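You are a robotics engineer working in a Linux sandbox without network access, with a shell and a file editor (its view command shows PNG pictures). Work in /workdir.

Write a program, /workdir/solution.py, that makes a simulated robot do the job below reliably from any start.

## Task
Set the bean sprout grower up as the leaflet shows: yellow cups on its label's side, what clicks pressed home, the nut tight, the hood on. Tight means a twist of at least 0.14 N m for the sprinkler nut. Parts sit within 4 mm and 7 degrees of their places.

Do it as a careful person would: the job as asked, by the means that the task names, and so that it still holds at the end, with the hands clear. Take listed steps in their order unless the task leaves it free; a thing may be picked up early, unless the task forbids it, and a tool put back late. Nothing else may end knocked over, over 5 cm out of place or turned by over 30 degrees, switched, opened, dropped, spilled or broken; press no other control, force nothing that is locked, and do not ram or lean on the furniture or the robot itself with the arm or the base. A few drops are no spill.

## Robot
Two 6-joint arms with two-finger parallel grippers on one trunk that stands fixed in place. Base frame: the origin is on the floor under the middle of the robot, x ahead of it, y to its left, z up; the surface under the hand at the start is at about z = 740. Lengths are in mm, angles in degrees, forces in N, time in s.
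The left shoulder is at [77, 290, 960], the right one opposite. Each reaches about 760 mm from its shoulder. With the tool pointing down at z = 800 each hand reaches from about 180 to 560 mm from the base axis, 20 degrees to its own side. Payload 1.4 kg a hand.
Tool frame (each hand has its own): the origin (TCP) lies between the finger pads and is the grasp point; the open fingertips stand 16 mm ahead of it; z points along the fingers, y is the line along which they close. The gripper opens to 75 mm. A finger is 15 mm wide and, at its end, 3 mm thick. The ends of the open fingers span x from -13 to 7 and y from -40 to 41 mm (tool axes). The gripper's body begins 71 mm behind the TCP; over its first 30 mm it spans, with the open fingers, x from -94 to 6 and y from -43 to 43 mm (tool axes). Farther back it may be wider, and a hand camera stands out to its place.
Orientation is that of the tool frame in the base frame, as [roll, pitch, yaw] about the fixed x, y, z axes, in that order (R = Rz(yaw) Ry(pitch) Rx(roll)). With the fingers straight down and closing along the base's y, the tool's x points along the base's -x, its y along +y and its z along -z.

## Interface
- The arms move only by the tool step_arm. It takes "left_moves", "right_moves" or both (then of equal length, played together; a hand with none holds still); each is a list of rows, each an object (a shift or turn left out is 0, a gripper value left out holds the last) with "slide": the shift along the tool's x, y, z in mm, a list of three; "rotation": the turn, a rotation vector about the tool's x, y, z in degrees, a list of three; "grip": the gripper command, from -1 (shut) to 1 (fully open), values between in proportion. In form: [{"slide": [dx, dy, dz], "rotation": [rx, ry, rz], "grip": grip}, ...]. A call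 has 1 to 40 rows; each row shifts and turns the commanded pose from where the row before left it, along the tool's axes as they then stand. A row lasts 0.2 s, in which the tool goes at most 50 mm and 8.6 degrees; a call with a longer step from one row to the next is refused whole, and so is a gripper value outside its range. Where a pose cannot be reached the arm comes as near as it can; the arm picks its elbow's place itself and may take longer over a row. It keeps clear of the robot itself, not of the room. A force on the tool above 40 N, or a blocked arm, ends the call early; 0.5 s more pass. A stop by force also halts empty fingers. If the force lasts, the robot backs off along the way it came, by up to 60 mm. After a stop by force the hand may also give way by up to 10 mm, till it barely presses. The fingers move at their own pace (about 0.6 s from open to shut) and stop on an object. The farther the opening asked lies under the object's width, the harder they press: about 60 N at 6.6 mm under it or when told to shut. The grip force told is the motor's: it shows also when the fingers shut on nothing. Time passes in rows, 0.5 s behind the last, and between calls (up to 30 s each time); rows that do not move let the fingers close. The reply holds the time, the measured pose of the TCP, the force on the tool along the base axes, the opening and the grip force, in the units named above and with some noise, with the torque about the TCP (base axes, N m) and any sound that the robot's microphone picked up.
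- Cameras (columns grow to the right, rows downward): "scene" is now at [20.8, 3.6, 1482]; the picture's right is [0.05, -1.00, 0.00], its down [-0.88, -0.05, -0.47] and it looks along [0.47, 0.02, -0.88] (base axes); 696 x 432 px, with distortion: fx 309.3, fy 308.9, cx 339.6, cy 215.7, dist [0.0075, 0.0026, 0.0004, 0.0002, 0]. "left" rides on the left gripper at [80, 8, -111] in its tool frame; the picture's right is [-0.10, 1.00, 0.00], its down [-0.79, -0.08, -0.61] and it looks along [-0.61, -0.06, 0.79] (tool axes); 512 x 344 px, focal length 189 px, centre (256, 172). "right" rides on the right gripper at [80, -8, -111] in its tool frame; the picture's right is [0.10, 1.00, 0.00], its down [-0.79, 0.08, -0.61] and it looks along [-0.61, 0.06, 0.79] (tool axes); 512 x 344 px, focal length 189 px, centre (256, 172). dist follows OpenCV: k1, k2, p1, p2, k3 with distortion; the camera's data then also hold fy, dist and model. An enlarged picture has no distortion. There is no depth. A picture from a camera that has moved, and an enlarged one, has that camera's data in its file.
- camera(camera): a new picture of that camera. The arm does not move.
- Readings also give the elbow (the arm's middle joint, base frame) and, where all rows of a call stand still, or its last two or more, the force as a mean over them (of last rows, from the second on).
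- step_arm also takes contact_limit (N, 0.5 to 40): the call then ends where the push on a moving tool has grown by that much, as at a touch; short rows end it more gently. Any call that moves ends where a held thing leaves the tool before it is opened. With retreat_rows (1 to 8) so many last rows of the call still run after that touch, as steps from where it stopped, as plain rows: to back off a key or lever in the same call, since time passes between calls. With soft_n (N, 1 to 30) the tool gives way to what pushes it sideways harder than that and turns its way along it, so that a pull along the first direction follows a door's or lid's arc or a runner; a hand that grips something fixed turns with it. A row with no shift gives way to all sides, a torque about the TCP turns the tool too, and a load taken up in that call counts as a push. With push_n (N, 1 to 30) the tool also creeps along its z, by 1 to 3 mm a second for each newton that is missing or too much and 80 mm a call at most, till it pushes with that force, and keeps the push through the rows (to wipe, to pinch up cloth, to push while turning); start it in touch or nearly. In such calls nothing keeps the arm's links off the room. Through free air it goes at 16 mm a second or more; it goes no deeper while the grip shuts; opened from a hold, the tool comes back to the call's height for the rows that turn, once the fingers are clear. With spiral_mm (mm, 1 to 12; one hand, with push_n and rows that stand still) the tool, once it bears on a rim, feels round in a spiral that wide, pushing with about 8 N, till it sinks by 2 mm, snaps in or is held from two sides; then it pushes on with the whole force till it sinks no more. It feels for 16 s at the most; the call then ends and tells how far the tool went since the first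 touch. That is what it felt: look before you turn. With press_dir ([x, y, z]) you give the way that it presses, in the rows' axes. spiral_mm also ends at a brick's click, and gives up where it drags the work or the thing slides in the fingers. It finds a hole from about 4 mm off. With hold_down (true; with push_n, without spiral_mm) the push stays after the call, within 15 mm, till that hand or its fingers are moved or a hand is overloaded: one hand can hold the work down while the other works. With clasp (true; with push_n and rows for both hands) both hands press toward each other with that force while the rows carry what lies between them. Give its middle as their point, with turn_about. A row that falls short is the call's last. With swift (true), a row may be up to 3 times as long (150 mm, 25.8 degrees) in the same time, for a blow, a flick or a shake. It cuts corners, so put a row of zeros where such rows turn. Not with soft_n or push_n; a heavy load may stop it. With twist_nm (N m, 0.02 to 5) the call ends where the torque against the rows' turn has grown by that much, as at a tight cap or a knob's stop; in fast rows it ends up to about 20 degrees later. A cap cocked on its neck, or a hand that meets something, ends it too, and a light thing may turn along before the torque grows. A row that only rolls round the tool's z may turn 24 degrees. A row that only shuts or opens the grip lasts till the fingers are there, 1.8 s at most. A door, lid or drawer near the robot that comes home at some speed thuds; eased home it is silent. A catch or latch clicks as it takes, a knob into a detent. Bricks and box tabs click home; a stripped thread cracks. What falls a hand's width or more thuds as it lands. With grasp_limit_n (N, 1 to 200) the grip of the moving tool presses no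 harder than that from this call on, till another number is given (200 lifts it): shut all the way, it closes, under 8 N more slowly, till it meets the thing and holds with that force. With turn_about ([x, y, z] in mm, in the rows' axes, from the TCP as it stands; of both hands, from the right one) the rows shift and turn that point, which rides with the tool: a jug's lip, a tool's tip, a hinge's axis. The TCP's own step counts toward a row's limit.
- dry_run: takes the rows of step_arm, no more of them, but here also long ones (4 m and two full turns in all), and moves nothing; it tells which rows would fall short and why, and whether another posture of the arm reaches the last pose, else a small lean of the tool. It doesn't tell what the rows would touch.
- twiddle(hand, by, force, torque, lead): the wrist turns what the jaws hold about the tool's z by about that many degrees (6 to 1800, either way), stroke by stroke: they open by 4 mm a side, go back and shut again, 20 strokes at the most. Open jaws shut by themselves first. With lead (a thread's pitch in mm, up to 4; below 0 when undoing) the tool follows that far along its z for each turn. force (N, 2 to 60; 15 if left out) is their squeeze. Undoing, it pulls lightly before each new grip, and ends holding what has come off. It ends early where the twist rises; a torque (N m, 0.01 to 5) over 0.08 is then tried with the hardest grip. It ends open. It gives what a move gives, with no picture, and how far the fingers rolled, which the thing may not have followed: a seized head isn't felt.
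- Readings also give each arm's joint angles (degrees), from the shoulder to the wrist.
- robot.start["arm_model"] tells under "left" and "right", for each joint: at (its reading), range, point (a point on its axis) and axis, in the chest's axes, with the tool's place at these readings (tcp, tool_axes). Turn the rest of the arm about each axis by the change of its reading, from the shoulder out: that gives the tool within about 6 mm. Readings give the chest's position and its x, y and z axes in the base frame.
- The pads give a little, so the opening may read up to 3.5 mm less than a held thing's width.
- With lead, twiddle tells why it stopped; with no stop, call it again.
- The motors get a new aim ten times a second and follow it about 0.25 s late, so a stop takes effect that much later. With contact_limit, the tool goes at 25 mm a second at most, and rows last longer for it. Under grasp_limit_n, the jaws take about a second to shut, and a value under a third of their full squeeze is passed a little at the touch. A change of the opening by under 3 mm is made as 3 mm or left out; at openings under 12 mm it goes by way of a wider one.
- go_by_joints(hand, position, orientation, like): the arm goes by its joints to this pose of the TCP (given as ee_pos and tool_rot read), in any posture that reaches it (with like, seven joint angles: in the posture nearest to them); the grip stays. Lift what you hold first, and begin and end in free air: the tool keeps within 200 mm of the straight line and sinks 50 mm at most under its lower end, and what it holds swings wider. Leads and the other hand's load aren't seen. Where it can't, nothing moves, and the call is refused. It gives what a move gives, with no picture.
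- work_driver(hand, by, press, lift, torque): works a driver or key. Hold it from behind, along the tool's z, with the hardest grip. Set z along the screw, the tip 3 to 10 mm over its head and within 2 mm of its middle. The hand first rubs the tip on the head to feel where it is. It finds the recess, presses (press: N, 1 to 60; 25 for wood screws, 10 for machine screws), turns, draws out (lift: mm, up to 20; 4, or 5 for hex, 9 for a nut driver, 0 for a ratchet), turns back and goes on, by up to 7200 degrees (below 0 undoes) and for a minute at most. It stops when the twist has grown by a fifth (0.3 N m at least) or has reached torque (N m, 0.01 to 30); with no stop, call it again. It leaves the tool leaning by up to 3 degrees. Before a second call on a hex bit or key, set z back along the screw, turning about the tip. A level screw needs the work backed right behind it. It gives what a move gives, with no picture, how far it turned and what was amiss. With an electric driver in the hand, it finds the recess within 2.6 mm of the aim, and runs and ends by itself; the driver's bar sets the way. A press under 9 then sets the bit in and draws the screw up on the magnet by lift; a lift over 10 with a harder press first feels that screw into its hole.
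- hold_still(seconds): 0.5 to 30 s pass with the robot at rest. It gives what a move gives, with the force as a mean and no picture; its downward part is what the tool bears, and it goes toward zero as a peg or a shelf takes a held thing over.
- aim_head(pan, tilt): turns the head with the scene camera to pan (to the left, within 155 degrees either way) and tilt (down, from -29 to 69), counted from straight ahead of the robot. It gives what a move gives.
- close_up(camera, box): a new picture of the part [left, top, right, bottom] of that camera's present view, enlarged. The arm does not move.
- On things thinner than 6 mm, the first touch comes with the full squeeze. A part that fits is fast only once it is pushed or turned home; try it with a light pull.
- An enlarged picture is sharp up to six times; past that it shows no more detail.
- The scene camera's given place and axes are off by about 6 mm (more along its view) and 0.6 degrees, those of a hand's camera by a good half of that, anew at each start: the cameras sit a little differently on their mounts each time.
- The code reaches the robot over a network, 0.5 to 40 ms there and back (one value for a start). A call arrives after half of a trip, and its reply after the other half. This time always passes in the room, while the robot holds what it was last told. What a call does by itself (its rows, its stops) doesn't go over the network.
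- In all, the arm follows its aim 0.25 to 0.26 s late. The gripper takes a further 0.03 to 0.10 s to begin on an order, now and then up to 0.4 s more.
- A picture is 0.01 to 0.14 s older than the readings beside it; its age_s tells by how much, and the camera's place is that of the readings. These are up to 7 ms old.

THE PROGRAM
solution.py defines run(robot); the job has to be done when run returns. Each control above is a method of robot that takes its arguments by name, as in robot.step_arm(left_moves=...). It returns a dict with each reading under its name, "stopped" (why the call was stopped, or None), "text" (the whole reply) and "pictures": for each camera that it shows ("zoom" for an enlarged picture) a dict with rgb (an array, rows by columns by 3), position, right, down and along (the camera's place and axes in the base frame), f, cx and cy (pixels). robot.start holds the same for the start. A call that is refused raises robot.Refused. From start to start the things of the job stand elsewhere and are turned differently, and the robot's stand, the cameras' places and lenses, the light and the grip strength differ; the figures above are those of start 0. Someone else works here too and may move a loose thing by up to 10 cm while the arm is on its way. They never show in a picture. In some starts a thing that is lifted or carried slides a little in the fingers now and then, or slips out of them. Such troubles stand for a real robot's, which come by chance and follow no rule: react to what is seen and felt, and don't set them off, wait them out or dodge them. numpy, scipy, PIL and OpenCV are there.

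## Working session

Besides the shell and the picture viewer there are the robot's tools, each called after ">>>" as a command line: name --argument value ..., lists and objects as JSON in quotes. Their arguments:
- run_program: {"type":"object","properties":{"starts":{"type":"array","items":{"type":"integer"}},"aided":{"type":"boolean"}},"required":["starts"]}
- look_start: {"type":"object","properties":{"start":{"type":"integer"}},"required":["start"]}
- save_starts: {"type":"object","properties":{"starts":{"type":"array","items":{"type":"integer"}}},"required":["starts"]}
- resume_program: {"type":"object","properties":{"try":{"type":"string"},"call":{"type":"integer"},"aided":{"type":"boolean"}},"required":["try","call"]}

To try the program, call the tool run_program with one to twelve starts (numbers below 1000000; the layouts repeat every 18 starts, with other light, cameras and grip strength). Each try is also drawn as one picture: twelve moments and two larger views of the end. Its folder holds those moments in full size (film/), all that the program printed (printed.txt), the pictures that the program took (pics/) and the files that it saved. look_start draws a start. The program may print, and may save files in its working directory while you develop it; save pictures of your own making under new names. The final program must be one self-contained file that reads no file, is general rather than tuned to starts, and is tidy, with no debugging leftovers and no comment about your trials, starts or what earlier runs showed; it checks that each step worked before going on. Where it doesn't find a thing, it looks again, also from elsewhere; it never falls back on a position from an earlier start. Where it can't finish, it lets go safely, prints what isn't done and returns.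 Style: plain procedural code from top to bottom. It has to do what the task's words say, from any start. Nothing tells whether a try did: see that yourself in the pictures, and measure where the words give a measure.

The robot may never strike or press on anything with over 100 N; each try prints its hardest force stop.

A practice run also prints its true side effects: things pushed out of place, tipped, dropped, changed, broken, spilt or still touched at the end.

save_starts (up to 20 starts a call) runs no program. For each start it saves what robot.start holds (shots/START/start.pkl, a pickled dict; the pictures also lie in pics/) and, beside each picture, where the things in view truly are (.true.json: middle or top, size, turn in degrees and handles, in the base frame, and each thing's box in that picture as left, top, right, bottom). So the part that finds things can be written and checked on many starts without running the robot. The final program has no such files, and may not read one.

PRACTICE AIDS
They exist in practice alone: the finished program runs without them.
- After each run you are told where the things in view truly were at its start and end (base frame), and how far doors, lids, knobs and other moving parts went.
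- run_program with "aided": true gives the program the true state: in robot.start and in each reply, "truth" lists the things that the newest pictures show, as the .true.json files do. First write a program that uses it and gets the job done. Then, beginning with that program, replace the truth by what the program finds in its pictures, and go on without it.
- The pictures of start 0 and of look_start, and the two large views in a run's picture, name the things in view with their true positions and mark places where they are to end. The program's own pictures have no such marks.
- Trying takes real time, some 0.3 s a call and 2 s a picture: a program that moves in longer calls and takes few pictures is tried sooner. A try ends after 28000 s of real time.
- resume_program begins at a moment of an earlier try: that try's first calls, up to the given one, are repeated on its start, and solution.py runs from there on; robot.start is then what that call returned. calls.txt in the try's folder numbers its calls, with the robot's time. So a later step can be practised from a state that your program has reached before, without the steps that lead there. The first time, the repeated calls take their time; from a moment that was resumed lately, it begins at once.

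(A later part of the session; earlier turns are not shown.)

```bash
cd /workdir && cat src/7_job.py
```

```text
# ---------------------------------------------------------------- choosing a grip

LEANS = np.arange(-35, 56, 5)
LIGHT = 6           # N: a squeeze that gives way before the riser does
SPARE = 14          # how much wider than a part the fingers open
HOOD_RISE = 128     # how high over its seat the hood is carried, to clear the nut


def grip_pose(kind, yaw, lean, raised=0):
    """The tool's pose in the part's frame, with the lowest corner of the fingertips at the part's tip height."""
    part, lean = PARTS[kind], np.asarray(lean, float)
    c, s = np.cos(np.radians(lean)), np.sin(np.radians(lean))
    height = part['tips'] + raised + np.max([(z - 9) * c + x * s for x, z in ((4.2, 16), (6, 11), (-7, 16), (-22, -4))], 0)
    at = np.stack([part['out'] + 0 * height, 0 * height, height], -1)
    return frame(R=turn(2, yaw)) @ tool_pose(at, 0, lean) @ frame(-PADS)


def awkwardness(arm, poses, lift, width, things, screening=()):
    """How ill each tool pose suits, with the way back along the fingers and a lift (inf: it cannot be done).

    The screening things should not stand between the camera and the pads. Poses that were tried in vain suit less."""
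    ways = [poses, poses @ frame([0, 0, -40]), shifted(poses, lift * UP)]
    q, room = joints(arm, np.array(ways))
    q, room = q[0], room.min(0)
    cost = 0.3 * np.maximum(16 - room, 0) ** 2 + 80 * np.maximum(2 - room, 0) + (q[..., 4] / 14) ** 2 + (q[..., 5] / 35) ** 2
    for T in arm['tried']:
        cost += 50 * np.exp(-np.square((poses - T) / [0.5, 0.5, 0.5, 60]).sum((-1, -2)))
    cost = np.where(room > -3, cost + np.maximum(-SIDE[arm['hand']] * q[..., 0] - 45, 0) ** 2 / 20, np.inf)
    able = np.isfinite(cost)
    if able.any():
        gap = np.min([clearance(arm, T[able], hand_balls(arm['hand'], width), things) for T in ways], 0)
        lines_of_sight = np.concatenate([np.linspace([*PADS, 20], [80, 0, z, 0], 12) for z in (-111, -151)])
        upright = [t for t in screening if t['kind'] not in ('table', 'board')]
        sight_gap = gaps(poses[able], lines_of_sight, named('robot') + upright)
        trouble = (np.maximum(12 - gap, 0) ** 2).sum(1) + (np.clip(-sight_gap, 0, 20) ** 2).sum(1)
        cost[able] += np.where((gap.min(1) > 0.3) & (sight_gap[:, 0] > -10), trouble, np.inf)
    return cost


def choose_grip(arm, thing, seat, rise):
    """The best grip for taking a thing to its seat: its cost, the grip, and the seat turned to suit the arm."""
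    part = PARTS[thing['kind']]
    yaws = np.arange(0, 360, 6 if part['facets'] == 36 else 5)
    off_its_peg = thing['kind'] == 'cross' and thing['pose'][2, 3] < BOARD + 4
    grips = grip_pose(thing['kind'], yaws, LEANS[:, None], 2.5 * off_its_peg)
    others, width = in_the_way(arm, thing), part['width'] + SPARE
    taking = awkwardness(arm, thing['pose'] @ grips, part['free'] + 8, width, others + [thing], others)
    taking[:, yaws % part['facets'] != 0] = np.inf
    putting = awkwardness(arm, seat @ grips, rise, width, others + [dict(thing, pose=seat)])
    # rather than lean far for the sake of taking the part, move it nearer first
    taking[LEANS > max(45, LEANS[(putting < putting.min() + 150).any(1).argmax()] + 5)] = np.inf
    same = (yaws[:, None] - yaws) % part['repeat'] == 0
    cost = np.where(same, taking[:, :, None] + putting[:, None], np.inf) + (((LEANS - 22) / 5) ** 2)[:, None, None]
    lean, at_take, at_put = np.unravel_index(cost.argmin(), cost.shape)
    if thing['kind'] != 'weight' and np.isfinite(cost.min()): note('grip', arm['hand'], thing['name'], 'lean', LEANS[lean], 'yaw', yaws[at_take], yaws[at_put], 'cost %.0f %.0f %.0f' % (cost.min(), taking[lean, at_take], putting[lean, at_put]))  #D
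    return cost.min(), grips[lean, at_take], yaws[at_put] - yaws[at_take]


# ---------------------------------------------------------------- taking and fitting a part

# Where to aim a part that does not go in: along the camera's view, where it judges least well, and across it
RETRIES = [(0, 0), (0, 0), (-1.2, 0), (1.2, 0), (0, 1.2), (0, -1.2), (-2.4, 0), (2.4, 0)]
SEEN_OFF = np.array([1.4, 0, 0])        # from the robot's side, a part in the tank shows so much farther off than it is


def grasp(arm, thing, grip):
    """Grip a part. Gives False where it is not as expected, so that a new plan is needed."""
    part, shape = PARTS[thing['kind']], SHAPES[thing['kind']]
    width, slant = min(part['width'] + SPARE, 75), 1 if tilt(thing['pose']) < 1 else 4
    park_others(arm)
    travel(arm, thing['pose'] @ grip @ frame([0, 0, -40]), width)
    doubt = [3, 3, 4 if thing['kind'] == 'cross' or slant > 1 else 1.5, slant, slant, 2]
    T = sight(arm, hand_view(arm, outline(thing), 22), shape, thing['pose'], doubt, screens(arm, thing), 0.42, 35)
    arm['tried'].append(thing['pose'] @ grip)
    if T is None:       # it may have been moved, or stand on something
        view = hand_view(arm, outline(thing), 50)
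        thing['pose'] = sight(arm, view, shape, thing['pose'], [14, 14, 14, 4, 4, 14], screens(arm, thing), 0.6, 12)
        if thing['pose'] is None:
            forget(thing)
        return False
    thing['pose'] = T
    if joints(arm, T @ grip)[1] < -4 or clearance(arm, (T @ grip)[None], hand_balls(arm['hand'], width), [])[0, -1] < -2:
        return False
    for back in (6, 0, 0, 0):
        settle(arm, T @ grip @ frame([0, 0, -back]), 4 if back else 1.5)
        view = hand_view(arm, outline(thing), 6)
        T, score, _ = locate(view, shape, [T], 5, [1.5, 1.5, 1.5, 0.5, 0.5, 0.7], screens(arm, thing), 1)
        show('near', view, [(shape, T)], screens(arm, thing), score, (inv(thing['pose']) @ T)[:3, 3], apply(inv(T @ grip) @ tool(arm), PADS) - PADS, back)  #D
        if score < 0.3:
            raise Trouble('the %s is not between the fingers' % thing['name'])
        thing['pose'] = T
        if back == 0 and np.abs(apply(inv(T @ grip) @ tool(arm), PADS) - PADS).max() < 2.2:
            break
    set_fingers(arm, 0, part['squeeze'])
    note('width', arm['width'])  #D
    if not part['width'] - 8 < arm['width'] < part['width'] + 2.5:
        set_fingers(arm, width)
        raise Trouble('the fingers did not close on the %s' % thing['name'])
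    seen = inv(tool(arm)) @ thing['pose']
    pads = apply(seen, grip[:3, 3] + 9 * grip[:3, 2])
    square_on = rotmat(np.degrees(np.cross(seen[:3, :3] @ grip[:3, 1] if part['facets'] > 5 else
                                           unit(np.array([0, 1, 0]) - seen[:3, 2] * seen[1, 2]), [0, 1, 0])))
    arm['held'], arm['grip'], arm['taken'] = thing, inv(frame(pads * [1, 0, 1], square_on) @ frame(-pads) @ seen), tool(arm)
    return True


def take(arm, thing, grip):
    """Grip a part, lift it and see how it sits in the fingers. Gives False where a new plan is needed."""
    if not grasp(arm, thing, grip):
        return False
    way = thing['pose'][:3, 2] if tilt(thing['pose']) < 8 else UP
    straight(arm, shifted(tool(arm), (PARTS[thing['kind']]['free'] + 8) * way), 8)
    check_load(arm)
    return True


def let_go(arm):
    thing = arm['held']
    thing['pose'] = tool(arm) @ inv(arm['grip'])
    arm['held'] = None
    set_fingers(arm, min(PARTS[thing['kind']]['width'] + SPARE, 75))
    straight(arm, tool(arm) @ frame([0, 0, -40]))


def put_down(arm, T):
    """Lower the tool to a pose at which what it holds stands on something, and let go."""
    travel(arm, shifted(T, (PARTS[arm['held']['kind']]['free'] + 12) * UP))
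    straight(arm, shifted(T, -5 * UP), 5, free=False)
    press(arm, 0)
    let_go(arm)


def free_spots(thing):
    """Places on the board or the table with room for a part and the fingers."""
    view, board, radius = SCENE['lens'], THINGS['board'], np.linalg.norm(part_balls(thing['kind'])[:, :2], axis=1).max()
    spots = lattice(range(240, 640, 30), range(-600, 601, 30), BOARD)
    inside = ([170, 410] - np.abs(apply(inv(board['pose']), spots)[:, :2])).min(1)
    spots[inside < 0, 2] = TABLE
    others = [t for t in THINGS.values() if t is not thing and t['kind'] not in ('table', 'board')]
    room = gaps(frame(spots + 8 * UP), np.zeros((1, 4)), others).min(1)
    plain = sample(view, painted(view, 'ground'), spots[:, None] + ring(radius + 20, 0, 16))[0].mean(1) > 0.85
    good = plain & (np.abs(inside) > radius + 12) & (room > radius + 20)
    return spots[good], np.maximum(radius + 50 - room[good], 0) + np.maximum(radius + 35 - np.abs(inside[good]), 0)


def choose_move(arm, thing):
    """The best way to stand a part up within easy reach, or else to lay it down on the way there: cost, grip, tool pose."""
    part, (spots, cramped) = PARTS[thing['kind']], free_spots(thing)
    out = (spots - shoulder(arm['hand']))[:, :2]
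    cramped = cramped + (np.maximum(np.abs(np.linalg.norm(out, axis=1) - 330) - 50, 0) / 10) ** 2
    cramped = cramped + np.linalg.norm(spots - centre(thing), axis=1) / 20 + np.maximum(290 - spots[:, 0], 0) / 3
    near = np.argsort(cramped)[:36]
    yaws, leans, width = np.arange(0, 360, part['facets']), np.arange(-180, 180, 5), min(part['width'] + SPARE, 75)
    slants = {s: s * s / 10 for s in ((0,) if thing['kind'] == 'riser' else (-20, -10, 0, 10, 20))}
    if tilt(thing['pose']) > 45:
        detour = 300 if tilt(thing['pose']) < 135 else 100
        slants.update({side * s: detour + (s - 90) ** 2 / 10 for s in (80, 90, 100, 110) for side in (1, -1)})
    headings = np.degrees(np.arctan2(out[near, 1], out[near, 0])) + np.array([-40, 0, 40])[:, None]
    others, balls, best = in_the_way(arm, thing), part_balls(thing['kind']), (np.inf, None, None)
    for depth in (9, 12):
        grips = frame(R=turn(2, yaws)) @ tool_pose([part['out'], 0, part['waist']], 0, leans[:, None]) @ frame([0, 0, -depth])
        poses, take_cost = thing['pose'] @ grips, np.full(grips.shape[:2], np.inf)
        sensible = (poses[..., 2, 2] < -0.5) & (np.abs(poses[..., 2, 1]) < 0.4)
        take_cost[sensible] = awkwardness(arm, poses[sensible], part['free'] + 8, width, others + [thing], others)
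        for lean, costs, row in zip(leans, take_cost + 5 * (depth - 9), grips):
            for slant, penalty in slants.items():
                lean_down = (lean - slant + 180) % 360 - 180
                if costs.min() + penalty < best[0] and -45 <= lean_down <= 60 and len(near):
                    held = tool_pose([0, 0, 0], 0, lean_down) @ inv(row[costs.argmin()])
                    offset = apply(held, [0, 0, half_height(thing['kind'])])
                    offset[2] = apply(held, balls[:, :3])[:, 2].min() - 2
                    downs = frame(spots[near], turn(2, headings)) @ tool_pose(-offset, 0, lean_down)
                    cost = costs.min() + penalty + cramped[near] + awkwardness(arm, downs, 25, width, others)
                    if abs(slant) > 45:     # the grip that will stand it up has to be possible there, too
                        next_grip = tool_pose([0, 0, part['width'] / 2 + 3], 0, -30 if slant > 0 else 40) @ frame([0, 0, -12])
                        cost += awkwardness(arm, frame(spots[near], turn(2, headings)) @ next_grip, 25, width, others)
                    if cost.min() < best[0]:
                        best = cost.min(), row[costs.argmin()], downs.reshape(-1, 4, 4)[cost.argmin()]
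                        DEV['move'] = (lean, slant, lean_down, depth, costs.min())  #D
    note('move', arm['hand'], thing['name'], '%.0f' % best[0], DEV.pop('move', None), None if best[2] is None else best[2][:3, 3])  #D
    return best


def restage(things):
    """Move one of some parts that no single grip takes to the seat."""
    plans = [(*choose_move(arm, thing), arm, thing) for thing in things for arm in ARMS.values()]
    cost, grip, down, arm, thing = min(plans, key=lambda plan: plan[0])
    if not np.isfinite(cost):
        raise Trouble('no hand can take the %s' % thing['name'])
    if take(arm, thing, grip):
        goal = down @ inv(grip) @ arm['grip']
        put_down(arm, frame(goal[:3, 3], down[:3, :3]))
        forget(thing)


def landing(arm, tip, height):
    """The joints and the place of a point on the tool, once the shoulder alone has lowered it to a height."""
    q = arm['q'].copy()
    for _ in range(3):
        point = apply(tool(arm, q), tip)
        q[1] += (height - point[2]) / rates(arm, point, q)[2, 1]
    return q, point


def line_up(arm, mouth, play, tries=12):
    """Trim the wrist until lowering the shoulder would bring the part's foot onto the mouth."""
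    tip = inv(arm['grip'])[:3, 3]
    for _ in range(tries):
        q, point = landing(arm, tip, mouth[2])
        miss = (mouth - point)[:2]
        note('line', miss, 'gap %.1f' % (apply(tool(arm), tip)[2] - mouth[2]))  #D
        if np.linalg.norm(miss) < play:
            return
        J = rates(arm, point, q)
        J = J[:2] - np.outer(J[:2, 1], J[2] / J[2, 1])
        step = np.zeros(6)
        step[[3, 4]] = np.linalg.solve(J[:, [3, 4]], miss)
        rolled = np.linalg.solve(J[:, [3, 5]], miss)
        if abs(step[4]) < 0.3 and np.abs(rolled - [step[3], 0]).max() < 2.5:
            step[4], step[[3, 5]] = 0, rolled
        nudge(arm, np.clip(step, -2, 2) * (np.abs(step) * np.linalg.norm(J, axis=0) > 0.55 * play))


def poise(arm, seat, height, drop):
    """Bring the part to where the shoulder alone lowers it, by drop mm, to this height over its seat."""
    over = seat @ frame([0, 0, height])
    q = joints(arm, over @ arm['grip'])[0]
    q[1] += drop / rates(arm, over[:3, 3], q)[2, 1]
    straight(arm, tool(arm, q), 8)


def lower(arm, height):
    """Lower the part's foot to a height by the shoulder alone, so that the other joints' friction holds them."""
    ahead = lag(arm, arm['q'])
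    aim = landing(arm, inv(arm['grip'])[:3, 3], height)[0] + ahead + np.eye(6)[1] * arm['band']
    send(arm, list(np.linspace(arm['q'] + ahead, aim, 5)) + [aim])


def height_over(arm, seat):
    return (inv(seat) @ tool(arm) @ inv(arm['grip']))[2, 3]


def look_at_work(arm, base):
    """Find the base and the held part afresh; where the base fits ill, seek it more widely.

    The deck is found together with the riser that stands in it."""
    group = [base] + [t for t in fitted() if (base['kind'], t['kind']) == ('deck', 'riser')]
    wide, near = sight_grower(arm, outline(base), 10), check_load(arm)
    shape, blockers, best, best_score = shape_of(group), screens(arm, *group), base['pose'], -1
    for reach, spin, count in ((3, 0.5, 0), (7.5, 10 if base['kind'] == 'cross' else 1.2, 24)):
        doubt = np.r_[np.array([1, 1, 0.5, 0.3, 0.3]) * reach / 3, spin]
        draws = np.random.default_rng(0).normal(size=(count, 6)) * doubt
        guesses = [base['pose']] + [base['pose'] @ frame(d[:3], rotmat(d[3:])) for d in draws]
        T = locate(wide, shape, guesses, reach, doubt, blockers, 1 + count // 4, 3)[0]
        T, score, _ = refine([wide, near], shape, T, doubt, blockers, (4, 3, 3, 2, 2))
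        show('base', wide, [(shape, T)], blockers, score, (inv(base['pose']) @ T)[:3, 3], rotvec((inv(base['pose']) @ T)[:3, :3]))  #D
        if score > best_score + 0.15:
< truncated lines 259-444 >
...oss_score) < 0.35:
        raise Trouble('the nut and the cross are not seen on the riser')
    for thing in fitted():
        thing['pose'] = shifted(thing['pose'], shift)
    nut['pose'], cross['pose'] = (frame(T[:3, 3], turn(2, heading(T))) for T in (N, C))
    return N[2, 3] - C[2, 3] - 10


def grip_nut(arm, lean, first, squeeze):
    """Grip the nut by the flats nearest to the first heading. Gives the heading of the grip."""
    nut = THINGS['nut']['pose']
    yaw = first - (first - heading(nut)) % 36
    settle(arm, frame(nut[:3, 3] + 1.2 * UP) @ grip_pose('nut', yaw, lean))
    set_fingers(arm, 0, squeeze)
    if not 23 < arm['width'] < 32:
        raise Trouble('the fingers did not close on the nut')
    return yaw


def swung(arm, lean, yaw):
    """How far the hand has turned about the nut from a heading."""
    return heading(tool(arm) @ inv(grip_pose('nut', yaw, lean)))


def swing(arm, lean, end, rate, above, **how):
    """Turn the hand about the nut to a heading, by rate degrees a row."""
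    left = swung(arm, lean, end)
    yaws = end + np.linspace(left, 0, 2 + int(abs(left) / rate))[1:]
    poses = frame(THINGS['nut']['pose'][:3, 3] + above * UP) @ grip_pose('nut', yaws, lean + 0 * yaws)
    return glide(arm, joints(arm, poses)[0], **how)


def reseat(arm, lean, first):
    """Press the riser, which has come out of the pump, home by the nut. Where it does not click, lift it a little first."""
    for lift in (0, 4, 0, 6, 0):
        look_at_nut(arm)
        if not popped():
            return
        grip_nut(arm, lean, first, 15)
        if lift:
            straight(arm, shifted(tool(arm), lift * UP), 3, free=False)
        else:
            press_home(arm, 25)
        set_fingers(arm, NUT_OPEN)
    if popped():
        raise Trouble('the riser has come out of the pump')


def stroke(arm, lean, first, last, most, squeeze, rate, **how):
    """Turn the nut on, with a light push that keeps it in the thread. Gives how far, and why that was stopped."""
    yaw, stop = grip_nut(arm, lean, first, squeeze), ''
    if not popped():
        stop = swing(arm, lean, max(last, yaw - most), rate, 1.2, rest=0, free=False, push=2, pressing=True, **how)
    turned = -swung(arm, lean, yaw)
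    note('stroke %.0f by %.0f squeeze %.1f w %.1f' % (yaw, turned, squeeze, arm['width']), stop[:70].split(': ')[-1], DEV['reply'][arm['hand'] + '_moment'][2])  #D
    press(arm, 0)
    set_fingers(arm, NUT_OPEN)
    swing(arm, lean, first - 18, 7, 3)
    return turned, stop


def tighten():
    """Run the nut down, twist it tight, and turn it on slowly with the riser until the cross is square with the tank.

    A firm grip can lever the riser out of the pump, so it is kept for the twist."""
    arm, lean, first, last = choose_stroke()
    note('strokes', arm['hand'], lean, first, first - last)  #D
    park_others(arm)
    start = grip_pose('nut', first - 18, lean)
    travel(arm, frame(THINGS['nut']['pose'][:3, 3]) @ start @ frame([0, 0, -40]), NUT_OPEN)
    sight_grower(arm, outline(THINGS['tank']))
    straight(arm, frame(THINGS['nut']['pose'][:3, 3] + 4 * UP) @ start)
    thread, sunk, squeeze, twists = None, 0, LIGHT, 0
    for _ in range(70):
        if popped():
            reseat(arm, lean, first)
            twists = min(twists, 1)
        if squeeze > LIGHT:
            sight_grower(arm, outline(THINGS['tank']), 0)
        gap = look_at_nut(arm)
        thread = gap if thread is None else (2 * thread + gap) / 3
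        skew = (heading(THINGS['cross']['pose']) - heading(THINGS['tank']['pose']) + 3.5) % 90 - 3.5
        truth_nut(thread, gap, skew)  #D
        if twists >= 2 and skew < 3.5:
            return straight(arm, tool(arm) @ frame([0, 0, -40]))
        if twists >= 2:
            stroke(arm, lean, first, last, 0.95 * skew, 14, 1.2)
        elif squeeze > LIGHT or thread < 0.15 or sunk > 11:
            squeeze = max(squeeze, 20)
            stop = stroke(arm, lean, first, last, 100, squeeze, 5, twist_nm=TWIST)[1]
            if 'torque' in stop and gap < 2:
                twists += 1
            else:
                squeeze = min(squeeze + 2, 36)
        else:
            turned, stop = stroke(arm, lean, first, last, 180, LIGHT, 7)
            onward = PITCH * (turned + 90 * bool(stop)) / 360      # the nut slips from a light grip once it bears
            thread, sunk = thread - onward, sunk + onward
    raise Trouble('the nut does not get tight')


# ---------------------------------------------------------------- the hood

def grower_view(blockers):
    """A picture from the scene camera, with that camera's pose set by the grower."""
    tank = THINGS['tank']['pose']
    view = scene_view(apply(tank, np.vstack([oblong(92, 92, z) for z in (0, 190)])), 14)
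    T, score, _ = locate(view, shape_of(fitted()), [tank], 14, [6, 6, 2, 0.2, 0.2, 1.5], blockers)
    show('scenetank', view, [(shape_of(fitted()), T)], blockers, score, (inv(tank) @ T)[:3, 3], rotvec((inv(tank) @ T)[:3, :3]))  #D
    if score < 0.25:
        raise Trouble('the grower is not seen')
    return dict(view, pose=tank @ inv(T) @ view['pose'])


def see_hood(arm):
    """Learn from the scene camera how the held hood stands over the tank; if it has swung in the fingers, seek it widely."""
    hood, pads = arm['held'], tool(arm) @ frame(PADS)
    hood['pose'] = tool(arm) @ inv(arm['grip'])
    view = grower_view(np.concatenate([hand_faces(arm), faces_of([hood])]))
    if hood['pose'][2, 3] > BOARD + 100:
        view = dict(scene_view(outline(hood), 32), pose=view['pose'])
    blockers = np.concatenate([hand_faces(arm), faces_of(fitted())])
    for reach, spread, count in ((9, [1, 1.5, 1], 8), (20, [1.7, 9, 1.7], 80)):
        swings = np.vstack([np.zeros(3), np.random.default_rng(0).normal(size=(count, 3))]) * spread
        guesses = pads @ frame(R=rotmat(swings)) @ inv(pads) @ hood['pose']
        doubt = np.array([2, 2, 2, 1, 1, 1]) * reach / 6
        H, score, _ = locate(view, SHAPES['hood'], guesses, reach, doubt, blockers, 2 + count // 8)
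        show('scenehood', view, [(SHAPES['hood'], H)], blockers, score, (inv(hood['pose']) @ H)[:3, 3], (inv(THINGS['tank']['pose']) @ H)[:3, 3], rotvec((inv(THINGS['tank']['pose']) @ H)[:3, :3]))  #D
        if score > 0.57:
            break
    if score < 0.45:
        raise Trouble('the hood is not seen over the tank')
    hood['pose'], arm['grip'] = H, inv(H) @ tool(arm)


def misfit(thing, seat):
    """How far the corners of a thing lie from where they would on the seat: sideways, and upward."""
    corners = oblong(90, 90, 0)
    miss = apply(inv(seat) @ thing['pose'], corners) - corners
    return np.abs(miss[:, :2]).max(), miss[:, 2].max()


def cover(arm, seat):
    """Lower the hood over the grower, round the tank's lip and onto its shoulder."""
    hood, entry = arm['held'], PARTS['hood']['entry']
    arm['tried'].append(seat @ arm['grip'])
    travel(arm, seat @ frame([0, 0, HOOD_RISE]) @ arm['grip'], margin=30)
    see_hood(arm)
    straight(arm, seat @ frame([0, 0, HOOD_RISE - 15]) @ arm['grip'], 8)
    for skew in np.linspace(0.8, 1.6, 9):
        poise(arm, seat, entry, 11)
        see_hood(arm)
        if popped():
            raise Trouble('the hood has knocked the riser out')
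        if abs(heading(inv(seat) @ hood['pose'])) > skew or misfit(hood, seat)[0] > 6:
            continue
        line_up(arm, apply(seat, [0, 0, entry]), PARTS['hood']['play'])
        lower(arm, seat[2, 3] + entry - 9)
        where(arm, seat, 'lowered')  #D
        if height_over(arm, seat) > entry - 4:
            continue
        straight(arm, seat @ frame([0, 0, -2]) @ arm['grip'], 4, free=False)
        where(arm, seat, 'down')  #D
        listen_anew()
        press_home(arm, 6)
        see_hood(arm)
        note('misfit', misfit(hood, seat))  #D
        if max(misfit(hood, seat)) < 4:
            return
    raise Trouble('the hood does not go on')


# ---------------------------------------------------------------- the job

HOLES = {'far left': (40, 40), 'far right': (40, -40), 'near left': (-40, 40), 'near right': (-40, -40)}
# step: the part, the step whose part it sits on, and where (x runs from the label's side to the far side)
STEPS = {'drain cap': ('cap', 'tank', (0, -48, 6.5)), 'pump': ('pump', 'tank', (0, 0, 6.5)),
         'deck': ('deck', 'tank', (0, 0, 40)), 'riser': ('riser', 'deck', (0, 0, -14)),
         **{hole + ' cup': ('green cup' if x > 0 else 'yellow cup', 'deck', (x, y, -7.5)) for hole, (x, y) in HOLES.items()},
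         **{hole + ' weight': ('weight', hole + ' cup', (0, 0, 41.5)) for hole in HOLES},
         'cross': ('cross', 'deck', (0, 0, 68)), 'nut': ('nut', 'cross', (0, 0, 18)), 'hood': ('hood', 'tank', (0, 0, 36))}


def get_bearings(arm):
    """Calibrate an arm and its camera on the fingers and the tank."""
    park_others(arm)
    find_mount(arm)
    middle = apply(THINGS['tank']['pose'], [0, 0, 150])
    out = middle[:2] - shoulder(arm['hand'])[:2]
    poses = tool_pose(middle - 40 * np.r_[unit(out), 0], np.degrees(np.arctan2(out[1], out[0])), np.arange(15, 55, 3))
    travel(arm, poses[np.argmax(joints(arm, poses)[1] > 8)], margin=50)
    if arm['mount_score'] < 0.85:
        find_mount(arm)
    sight_grower(arm, outline(THINGS['tank']), 40)
    sight_grower(arm, outline(THINGS['tank']), 5)
    note('bias', arm['bias'])  #D
    arm['ready'] = True


def clear_hands():
    """Put back whatever is still held, and take both hands out of the way."""
    for arm in ARMS.values():
        order(arm, 'hold_still', seconds=0.5)
        if arm['astray']:
            relax(arm)
        thing = arm['held']
        if thing is not None and arm['width'] < PARTS[thing['kind']]['width'] - 9:
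            arm['held'] = None
            forget(thing)
        elif thing is not None and (thing['fitted'] or thing['kind'] in CLICKING and clicked()):
            let_go(arm)
        elif thing is not None:
            straight(arm, shifted(tool(arm), 15 * UP), 6, free=False)
            put_down(arm, arm['taken'])
            SCENE['may be seated'] = False
        elif arm['shut']:
            set_fingers(arm, arm['width'] + SPARE)
        park(arm)


def take_stock(step, done, tries):
    """Find the parts for a step afresh; the one in hand may have come to sit on its seat."""
    name, base, at = STEPS[step]
    kind, least = name.split()[-1], 0.52 - 0.01 * tries
    clear_hands()
    for thing in named(name):
        if not any(thing is other for other in done.values()):
            SCENE['may be seated'] |= thing['fitted']
            forget(thing)
    look_around((0, 6, -6)[tries % 3])
    if SCENE['may be seated'] and (kind not in CLICKING or clicked()):
        view, blockers = dict(grower_view(None), grey=SCENE['lens']['grey']), faces_of(fitted())
        seat = done[base]['pose'] @ frame(at)
        T = seated(view, kind, seat, blockers)
        if T is not None and (kind == 'hood' or standing_out(view, name, SHAPES[kind], T, blockers) > 0.15):
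            add(name, T)['fitted'] = True
        elif kind == 'cross' and (T := cocked(view, seat, blockers)) is not None:
            add(name, T)
    if tries % 4 < 3 or 'tank' not in done:     # else a closer look with a hand's camera may show what is amiss
        survey([name] if 'tank' in done else KIT, least)
    done['tank'] = THINGS['tank']
    for arm in ARMS.values():
        if not arm['ready']:
            get_bearings(arm)
    if name in missing():
        search(name, least)
    SCENE['may be seated'] &= name in missing()


def off_its_place(view, weight):
    """How far a weight stands from the middle of its place in the tank."""
    tank = THINGS['tank']['pose']
    seat = tank @ frame([*40 * np.sign((inv(tank) @ weight['pose'])[:2, 3]), 74])
    blockers = faces_of([t for t in fitted() if t is not weight])
    guesses = shifted(seat, lattice((0, -3, 3), (0, -3, 3), 0))
    T, score, _ = locate(view, SHAPES['weight'], guesses, 0, [2, 2, 0.02, 0.1, 0.1, 0.1], blockers, 9, 3)
    show('off', view, [(SHAPES['weight'], T)], blockers, score, seat[:2, 3], (T - seat)[:3, 3] - SEEN_OFF)  #D
    return ((T - seat)[:3, 3] - SEEN_OFF) * [1, 1, 0] * (score > 0.35)


def true_up():
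    """The play of deck, cups and weights adds up: shift any weight that stands far from its place, and its cup with it."""
    for _ in range(4):
        park_others(None)
        view = grower_view(None)
        miss, weight = max(((off_its_place(view, t), t) for t in named('weight')), key=lambda pair: np.linalg.norm(pair[0]))
        if np.linalg.norm(miss) < 3:
            return
        cost, grip, _, arm, _ = share_out([weight], [weight['pose']])
        if np.isfinite(cost) and grasp(arm, weight, grip):
            shift_to(arm, shifted(weight['pose'], -miss))
            let_go(arm)


def advance(step, done):
    """Go on with a step."""
    name = STEPS[step][0]
    places = [(done[base], frame(at)) for other, (part, base, at) in STEPS.items() if part == name and other not in done]
    sitting = [t for t in named(name) if t['fitted'] and not any(t is other for other in done.values())]
    thing = sitting[0] if sitting else fit(name, places)
    if thing is not None:
        if name == 'nut':
            checkpoint('nuton', done)  #D
            tighten()
        done[step], SCENE['may be seated'] = thing, False
        listen_anew()
        for arm in ARMS.values():
            arm['tried'].clear()
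        checkpoint(step, done)  #D
        if name == 'weight' and len(places) == 1:
            true_up()


def run(robot):
    """Do the steps in their order, each tried up to twelve times, and end with the hands clear."""
    begin_log(robot)  #D
    SCENE['robot'], SCENE['may be seated'], done, sure = robot, False, {}, False
    for hand in SIDE:
        ARMS[hand] = new_arm(robot, hand)
    add('robot', frame())
    add('table', frame([500, 0, TABLE]))
    sure = resume(robot, done)  #D
    tries, troubles = dict.fromkeys(STEPS, 0), (Trouble, robot.Refused, ValueError, LookupError)
    while (left := [step for step in STEPS if step not in done]) and tries[left[0]] < 12:
        step = left[0]
        note('=====', step)  #D
        try:
            if not sure or STEPS[step][0] in missing():
                take_stock(step, done, tries[step])
                report(robot)  #D
            sure = True
            advance(step, done)
        except troubles as trouble:
            print('%s: %s' % (step, trouble))
            note('TROUBLE', trouble, '' if isinstance(trouble, Trouble) else __import__('traceback').format_exc())  #D
            sure = False
        tries[step] += 1
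        if popped() and 'hood' not in done:
            done.pop('nut', None)       # that step presses the riser home again
    if left:
        print('Not done:', ', '.join(left))
    for _ in range(3):
        try:
            return clear_hands()
        except troubles as trouble:
            print('Clearing the hands:', trouble)
```

```bash
cd /workdir && sed -n 256,450p src/7_job.py
```

```text
        T, score, _ = refine([wide, near], shape, T, doubt, blockers, (4, 3, 3, 2, 2))
        show('base', wide, [(shape, T)], blockers, score, (inv(base['pose']) @ T)[:3, 3], rotvec((inv(base['pose']) @ T)[:3, :3]))  #D
        if score > best_score + 0.15:
            best, best_score = T, score
        if score > 0.6:
            break
    if base['kind'] in ('deck', 'cross') and best_score > 0.45:
        move_along(group, base['pose'] @ levelled(inv(base['pose']) @ best, 0))
    return best


def press_home(arm, most):
    """Press what the fingers hold down, harder and harder till it clicks, and ease off."""
    for force in (3, 6, 10, 15, 20, 25, 30):
        if force <= most and not clicked():
            press(arm, force)
            note('press', force, tool(arm)[:3, 3])  #D
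    press(arm, 0)


def shift_to(arm, seat):
    """Raise a part a little off its seat, and set it down at a place close by."""
    poise(arm, seat, 0, 4)
    line_up(arm, seat[:3, 3], 0.8, 4)
    lower(arm, seat[2, 3] - 3)
    press(arm, 0)


def centre_up(arm, base, place):
    """Shift a part that has play on its seat to the middle of its place in the tank."""
    for _ in range(2):
        seat, tank = look_at_work(arm, base) @ place, THINGS['tank']['pose']
        x, y, z = apply(inv(tank), seat[:3, 3])
        seat[:3, 3] = apply(tank, [40 * round(x / 40), 40 * round(y / 40), z]) + SEEN_OFF
        note('centre', (inv(seat) @ arm['held']['pose'])[:3, 3], '%.1f %.1f' % (x, y))  #D
        if np.linalg.norm((inv(seat) @ arm['held']['pose'])[:2, 3]) < (1.7 if base['kind'] == 'tank' else 2.4):
            return
        shift_to(arm, seat)


def insert(arm, base, place):
    """Bring the held part into its place, which is given in the frame of the base."""
    thing = arm['held']
    kind, entry = thing['kind'], PARTS[thing['kind']]['entry']
    travel(arm, base['pose'] @ place @ frame([0, 0, entry + 22]) @ arm['grip'])
    check_load(arm)
    sight_grower(arm, outline(THINGS['tank']))
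    arm['tried'].append(base['pose'] @ place @ arm['grip'])
    for offset in RETRIES:
        goal = base['pose'] @ place @ arm['grip']
        if gaps(goal[None], hand_balls(arm['hand'], arm['width']), in_the_way(arm)).min() < -1.5:
            raise Trouble('the %s has slid too far in the fingers' % thing['name'])
        listen_anew()
        poise(arm, base['pose'] @ place, entry, 6.5)
        seat = look_at_work(arm, base) @ place
        mouth = apply(seat, [0, 0, entry])
        away = unit((mouth - (tool(arm) @ arm['mount'])[:3, 3]) * [1, 1, 0])
        line_up(arm, mouth + offset[0] * away + offset[1] * np.cross(UP, away), PARTS[kind]['play'])
        lower(arm, mouth[2] - 9)
        where(arm, seat, 'lowered')  #D
        if height_over(arm, seat) > entry - 4:
            press_home(arm, 3)
            where(arm, seat, 'pushed')  #D
        if height_over(arm, seat) > entry - 3 and not clicked() and kind in ('riser', 'cross'):
            feel_in(arm)
            where(arm, seat, 'felt')  #D
        if height_over(arm, seat) > entry - 3 and not clicked():
            continue
        if kind in ('cup', 'cross'):
            set_fingers(arm, 0, LIGHT)
        if not clicked() and (kind in CLICKING or height_over(arm, seat) > 4):
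            straight(arm, seat @ frame([0, 0, -2]) @ arm['grip'], 6, free=False)
            where(arm, seat, 'down')  #D
        if height_over(arm, seat) > 6 and not clicked() and kind == 'riser':
            feel_in(arm)
            where(arm, seat, 'felt')  #D
        press_home(arm, 30 if kind in CLICKING else 3)
        where(arm, seat, 'eased')  #D
        deep_enough = entry - 6 if kind == 'cross' else 4       # the cross slides on by itself
        if clicked() if kind in CLICKING else height_over(arm, seat) < deep_enough:
            if kind in ('deck', 'cup', 'weight'):
                centre_up(arm, base, place)
            return
        set_fingers(arm, 0, PARTS[kind]['squeeze'])
    raise Trouble('the %s does not go in' % thing['name'])


def seated(view, kind, seat, blockers, reach=6):
    """The pose of a part, if the view shows it on its seat."""
    depths, yaws = ((0, -4, -8), (0, 9, 18, 27)) if kind == 'nut' else ((0,), (0,))
    guesses = [seat @ frame([0, 0, z], turn(2, yaw)) for z in depths for yaw in yaws]
    T, score, _ = locate(view, SHAPES[kind], guesses, reach, [2, 2, 3, 1.5, 1.5, 3], blockers)
    off = inv(seat) @ T
    heights = apply(off, ring(SOLIDS[kind][0][4], 0, 8))[:, 2]
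    show('placed', view, [(SHAPES[kind], T)], blockers, score, off[:3, 3], rotvec(off[:3, :3]))  #D
    least, aside = (0.56, 4) if kind == 'hood' else (0.48, 7)
    if score > least and np.linalg.norm(off[:2, 3]) < aside and heights.max() < 4.5 and heights.min() > min(depths) - 6:
        yaw = heading(off) if kind in ('deck', 'cross', 'nut', 'hood') else 0
        return seat @ frame(off[:3, 3] * [kind != 'riser', kind != 'riser', kind == 'nut'], turn(2, yaw))


def cocked(view, seat, blockers):
    """The pose of the cross, if the view shows it wedged on the riser above its seat."""
    slants = rotmat(np.concatenate([np.zeros((1, 3))] + [ring(slant, 0, 4) for slant in (12, 24, 36)]))
    guesses = [seat @ frame([0, 0, z], turn(2, yaw) @ R) for z in (10, 20) for yaw in range(0, 90, 10) for R in slants]
    T, score, _ = locate(view, SHAPES['cross'], guesses, 6, [2, 2, 3, 8, 8, 5], blockers, 16)
    show('stuck', view, [(SHAPES['cross'], T)], blockers, score, (inv(seat) @ T)[:3, 3], rotvec((inv(seat) @ T)[:3, :3]), tilt(T))  #D
    if score > 0.55:
        ray = unit(T[:3, 3] - view['pose'][:3, 3])      # the riser tells how far off it is
        return shifted(T, ray * ((seat - T)[:2, 3] @ ray[:2]) / (ray[:2] @ ray[:2]))


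def share_out(loose, seats):
    """The plan for the first seat, where the loose parts are shared out among the seats as suits the arms best."""
    rise = HOOD_RISE if loose[0]['kind'] == 'hood' else PARTS[loose[0]['kind']]['entry'] + 22
    plans = [[min(((*choose_grip(arm, thing, seat, rise), arm, thing) for arm in ARMS.values()), key=lambda plan: plan[0])
              for thing in loose] for seat in seats[:len(loose)]]
    costs = [[min(plan[0], 1500 - 100 * k) for plan in row] for k, row in enumerate(plans)]
    return plans[0][linear_sum_assignment(costs)[1][0]]


def fit(name, places):
    """Take a loose part of this name to the first of some places, each a base and a pose in its frame.

    Gives the part, or None if it is not there yet."""
    kind, loose, (base, place) = name.split()[-1], [t for t in named(name) if not t['fitted']], places[0]
    if not loose:
        raise Trouble('no %s is found' % name)
    cost, grip, yaw, arm, thing = share_out(loose, [each['pose'] @ at for each, at in places])
    note('plan', arm['hand'], name, 'cost %.0f' % cost, 'lean %.0f' % np.degrees(np.arccos(-grip[2, 2])), thing['pose'][:3, 3])  #D
    if not np.isfinite(cost):
        return restage(loose)
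    if not take(arm, thing, grip):
        return None
    SCENE['may be seated'] = True
    if kind == 'hood':
        cover(arm, base['pose'] @ place @ frame(R=turn(2, yaw)))
        let_go(arm)
        view, blockers = grower_view(np.concatenate([hand_faces(arm), faces_of([thing])])), hand_faces(arm)
    else:
        insert(arm, base, place @ frame(R=turn(2, yaw)))
        let_go(arm)
        view = hand_view(arm, outline(thing), 25)
        view['pose'] = sight_grower(arm, outline(THINGS['tank']))['pose']
        blockers = np.zeros((0, 3, 3))
    T = seated(view, kind, base['pose'] @ place, np.concatenate([blockers, screens(arm, thing)]))
    if T is None:
        raise Trouble('the %s does not sit right' % name)
    thing.update(pose=T, fitted=True)
    return thing


# ---------------------------------------------------------------- the nut

NUT_OPEN, PITCH = 42, 1.25
TWIST = 0.26        # N m: well over the 0.14 that counts as tight


def choose_stroke():
    """The arm, the lean, and the first and last heading of the best stroke for turning the nut."""
    yaws, leans, options = np.arange(-180, 180, 3), np.arange(20, 51, 5), []
    things = [t for t in THINGS.values() if t['kind'] not in ('nut', 'cross', 'riser')]
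    for arm in ARMS.values():
        for lean in leans:
            poses = frame(THINGS['nut']['pose'][:3, 3]) @ grip_pose('nut', yaws, lean + 0 * yaws)
            able = (joints(arm, poses)[1] > 5) & (gaps(poses, hand_balls(arm['hand'], NUT_OPEN), things).min(1) > 5)
            for span in np.split(yaws[able], np.flatnonzero(np.diff(yaws[able]) > 3) + 1):
                if len(span) > 14:
                    length = min(np.ptp(span), 162)
                    merit = length - 2 * lean + 0.01 * np.ptp(span)
                    options.append((merit, arm, lean, span.mean() + length / 2, span.mean() - length / 2))
    if not options:
        raise Trouble('no arm can turn the nut')
    return max(options, key=lambda option: option[0])[1:]


def look_at_nut(arm):
    """Find the nut and the cross afresh. Gives the gap that is left between them."""
    nut, cross = THINGS['nut'], THINGS['cross']
    view, height = hand_view(arm, outline(cross), 6), nut['pose'][2, 3] - cross['pose'][2, 3]
    N, score, _ = locate(view, SHAPES['nut'], [nut['pose'] @ frame(R=turn(2, a)) for a in (0, 9, 18, 27)], 12,
                         [2, 2, 2, 0.3, 0.3, 6], hand_faces(arm), 4, 5)
    show('nut', view, [(SHAPES['nut'], N)], hand_faces(arm), score, (inv(nut['pose']) @ N)[:3, 3], heading(N))  #D
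    nut['pose'] = N
    C, cross_score, _ = locate(view, SHAPES['cross'], N @ frame([0, 0, -height], turn(2, np.arange(0, 90, 4))), 2.5,
                               [0.1, 0.1, 2, 0.3, 0.3, 4], screens(arm, cross), 3, 5)
    shift = C[:3, 3] - cross['pose'][:3, 3]
    show('cross', view, [(SHAPES['cross'], C)], screens(arm, cross), cross_score, shift, heading(C))  #D
    if min(score, cross_score) < 0.35:
        raise Trouble('the nut and the cross are not seen on the riser')
    for thing in fitted():
        thing['pose'] = shifted(thing['pose'], shift)
    nut['pose'], cross['pose'] = (frame(T[:3, 3], turn(2, heading(T))) for T in (N, C))
    return N[2, 3] - C[2, 3] - 10
```

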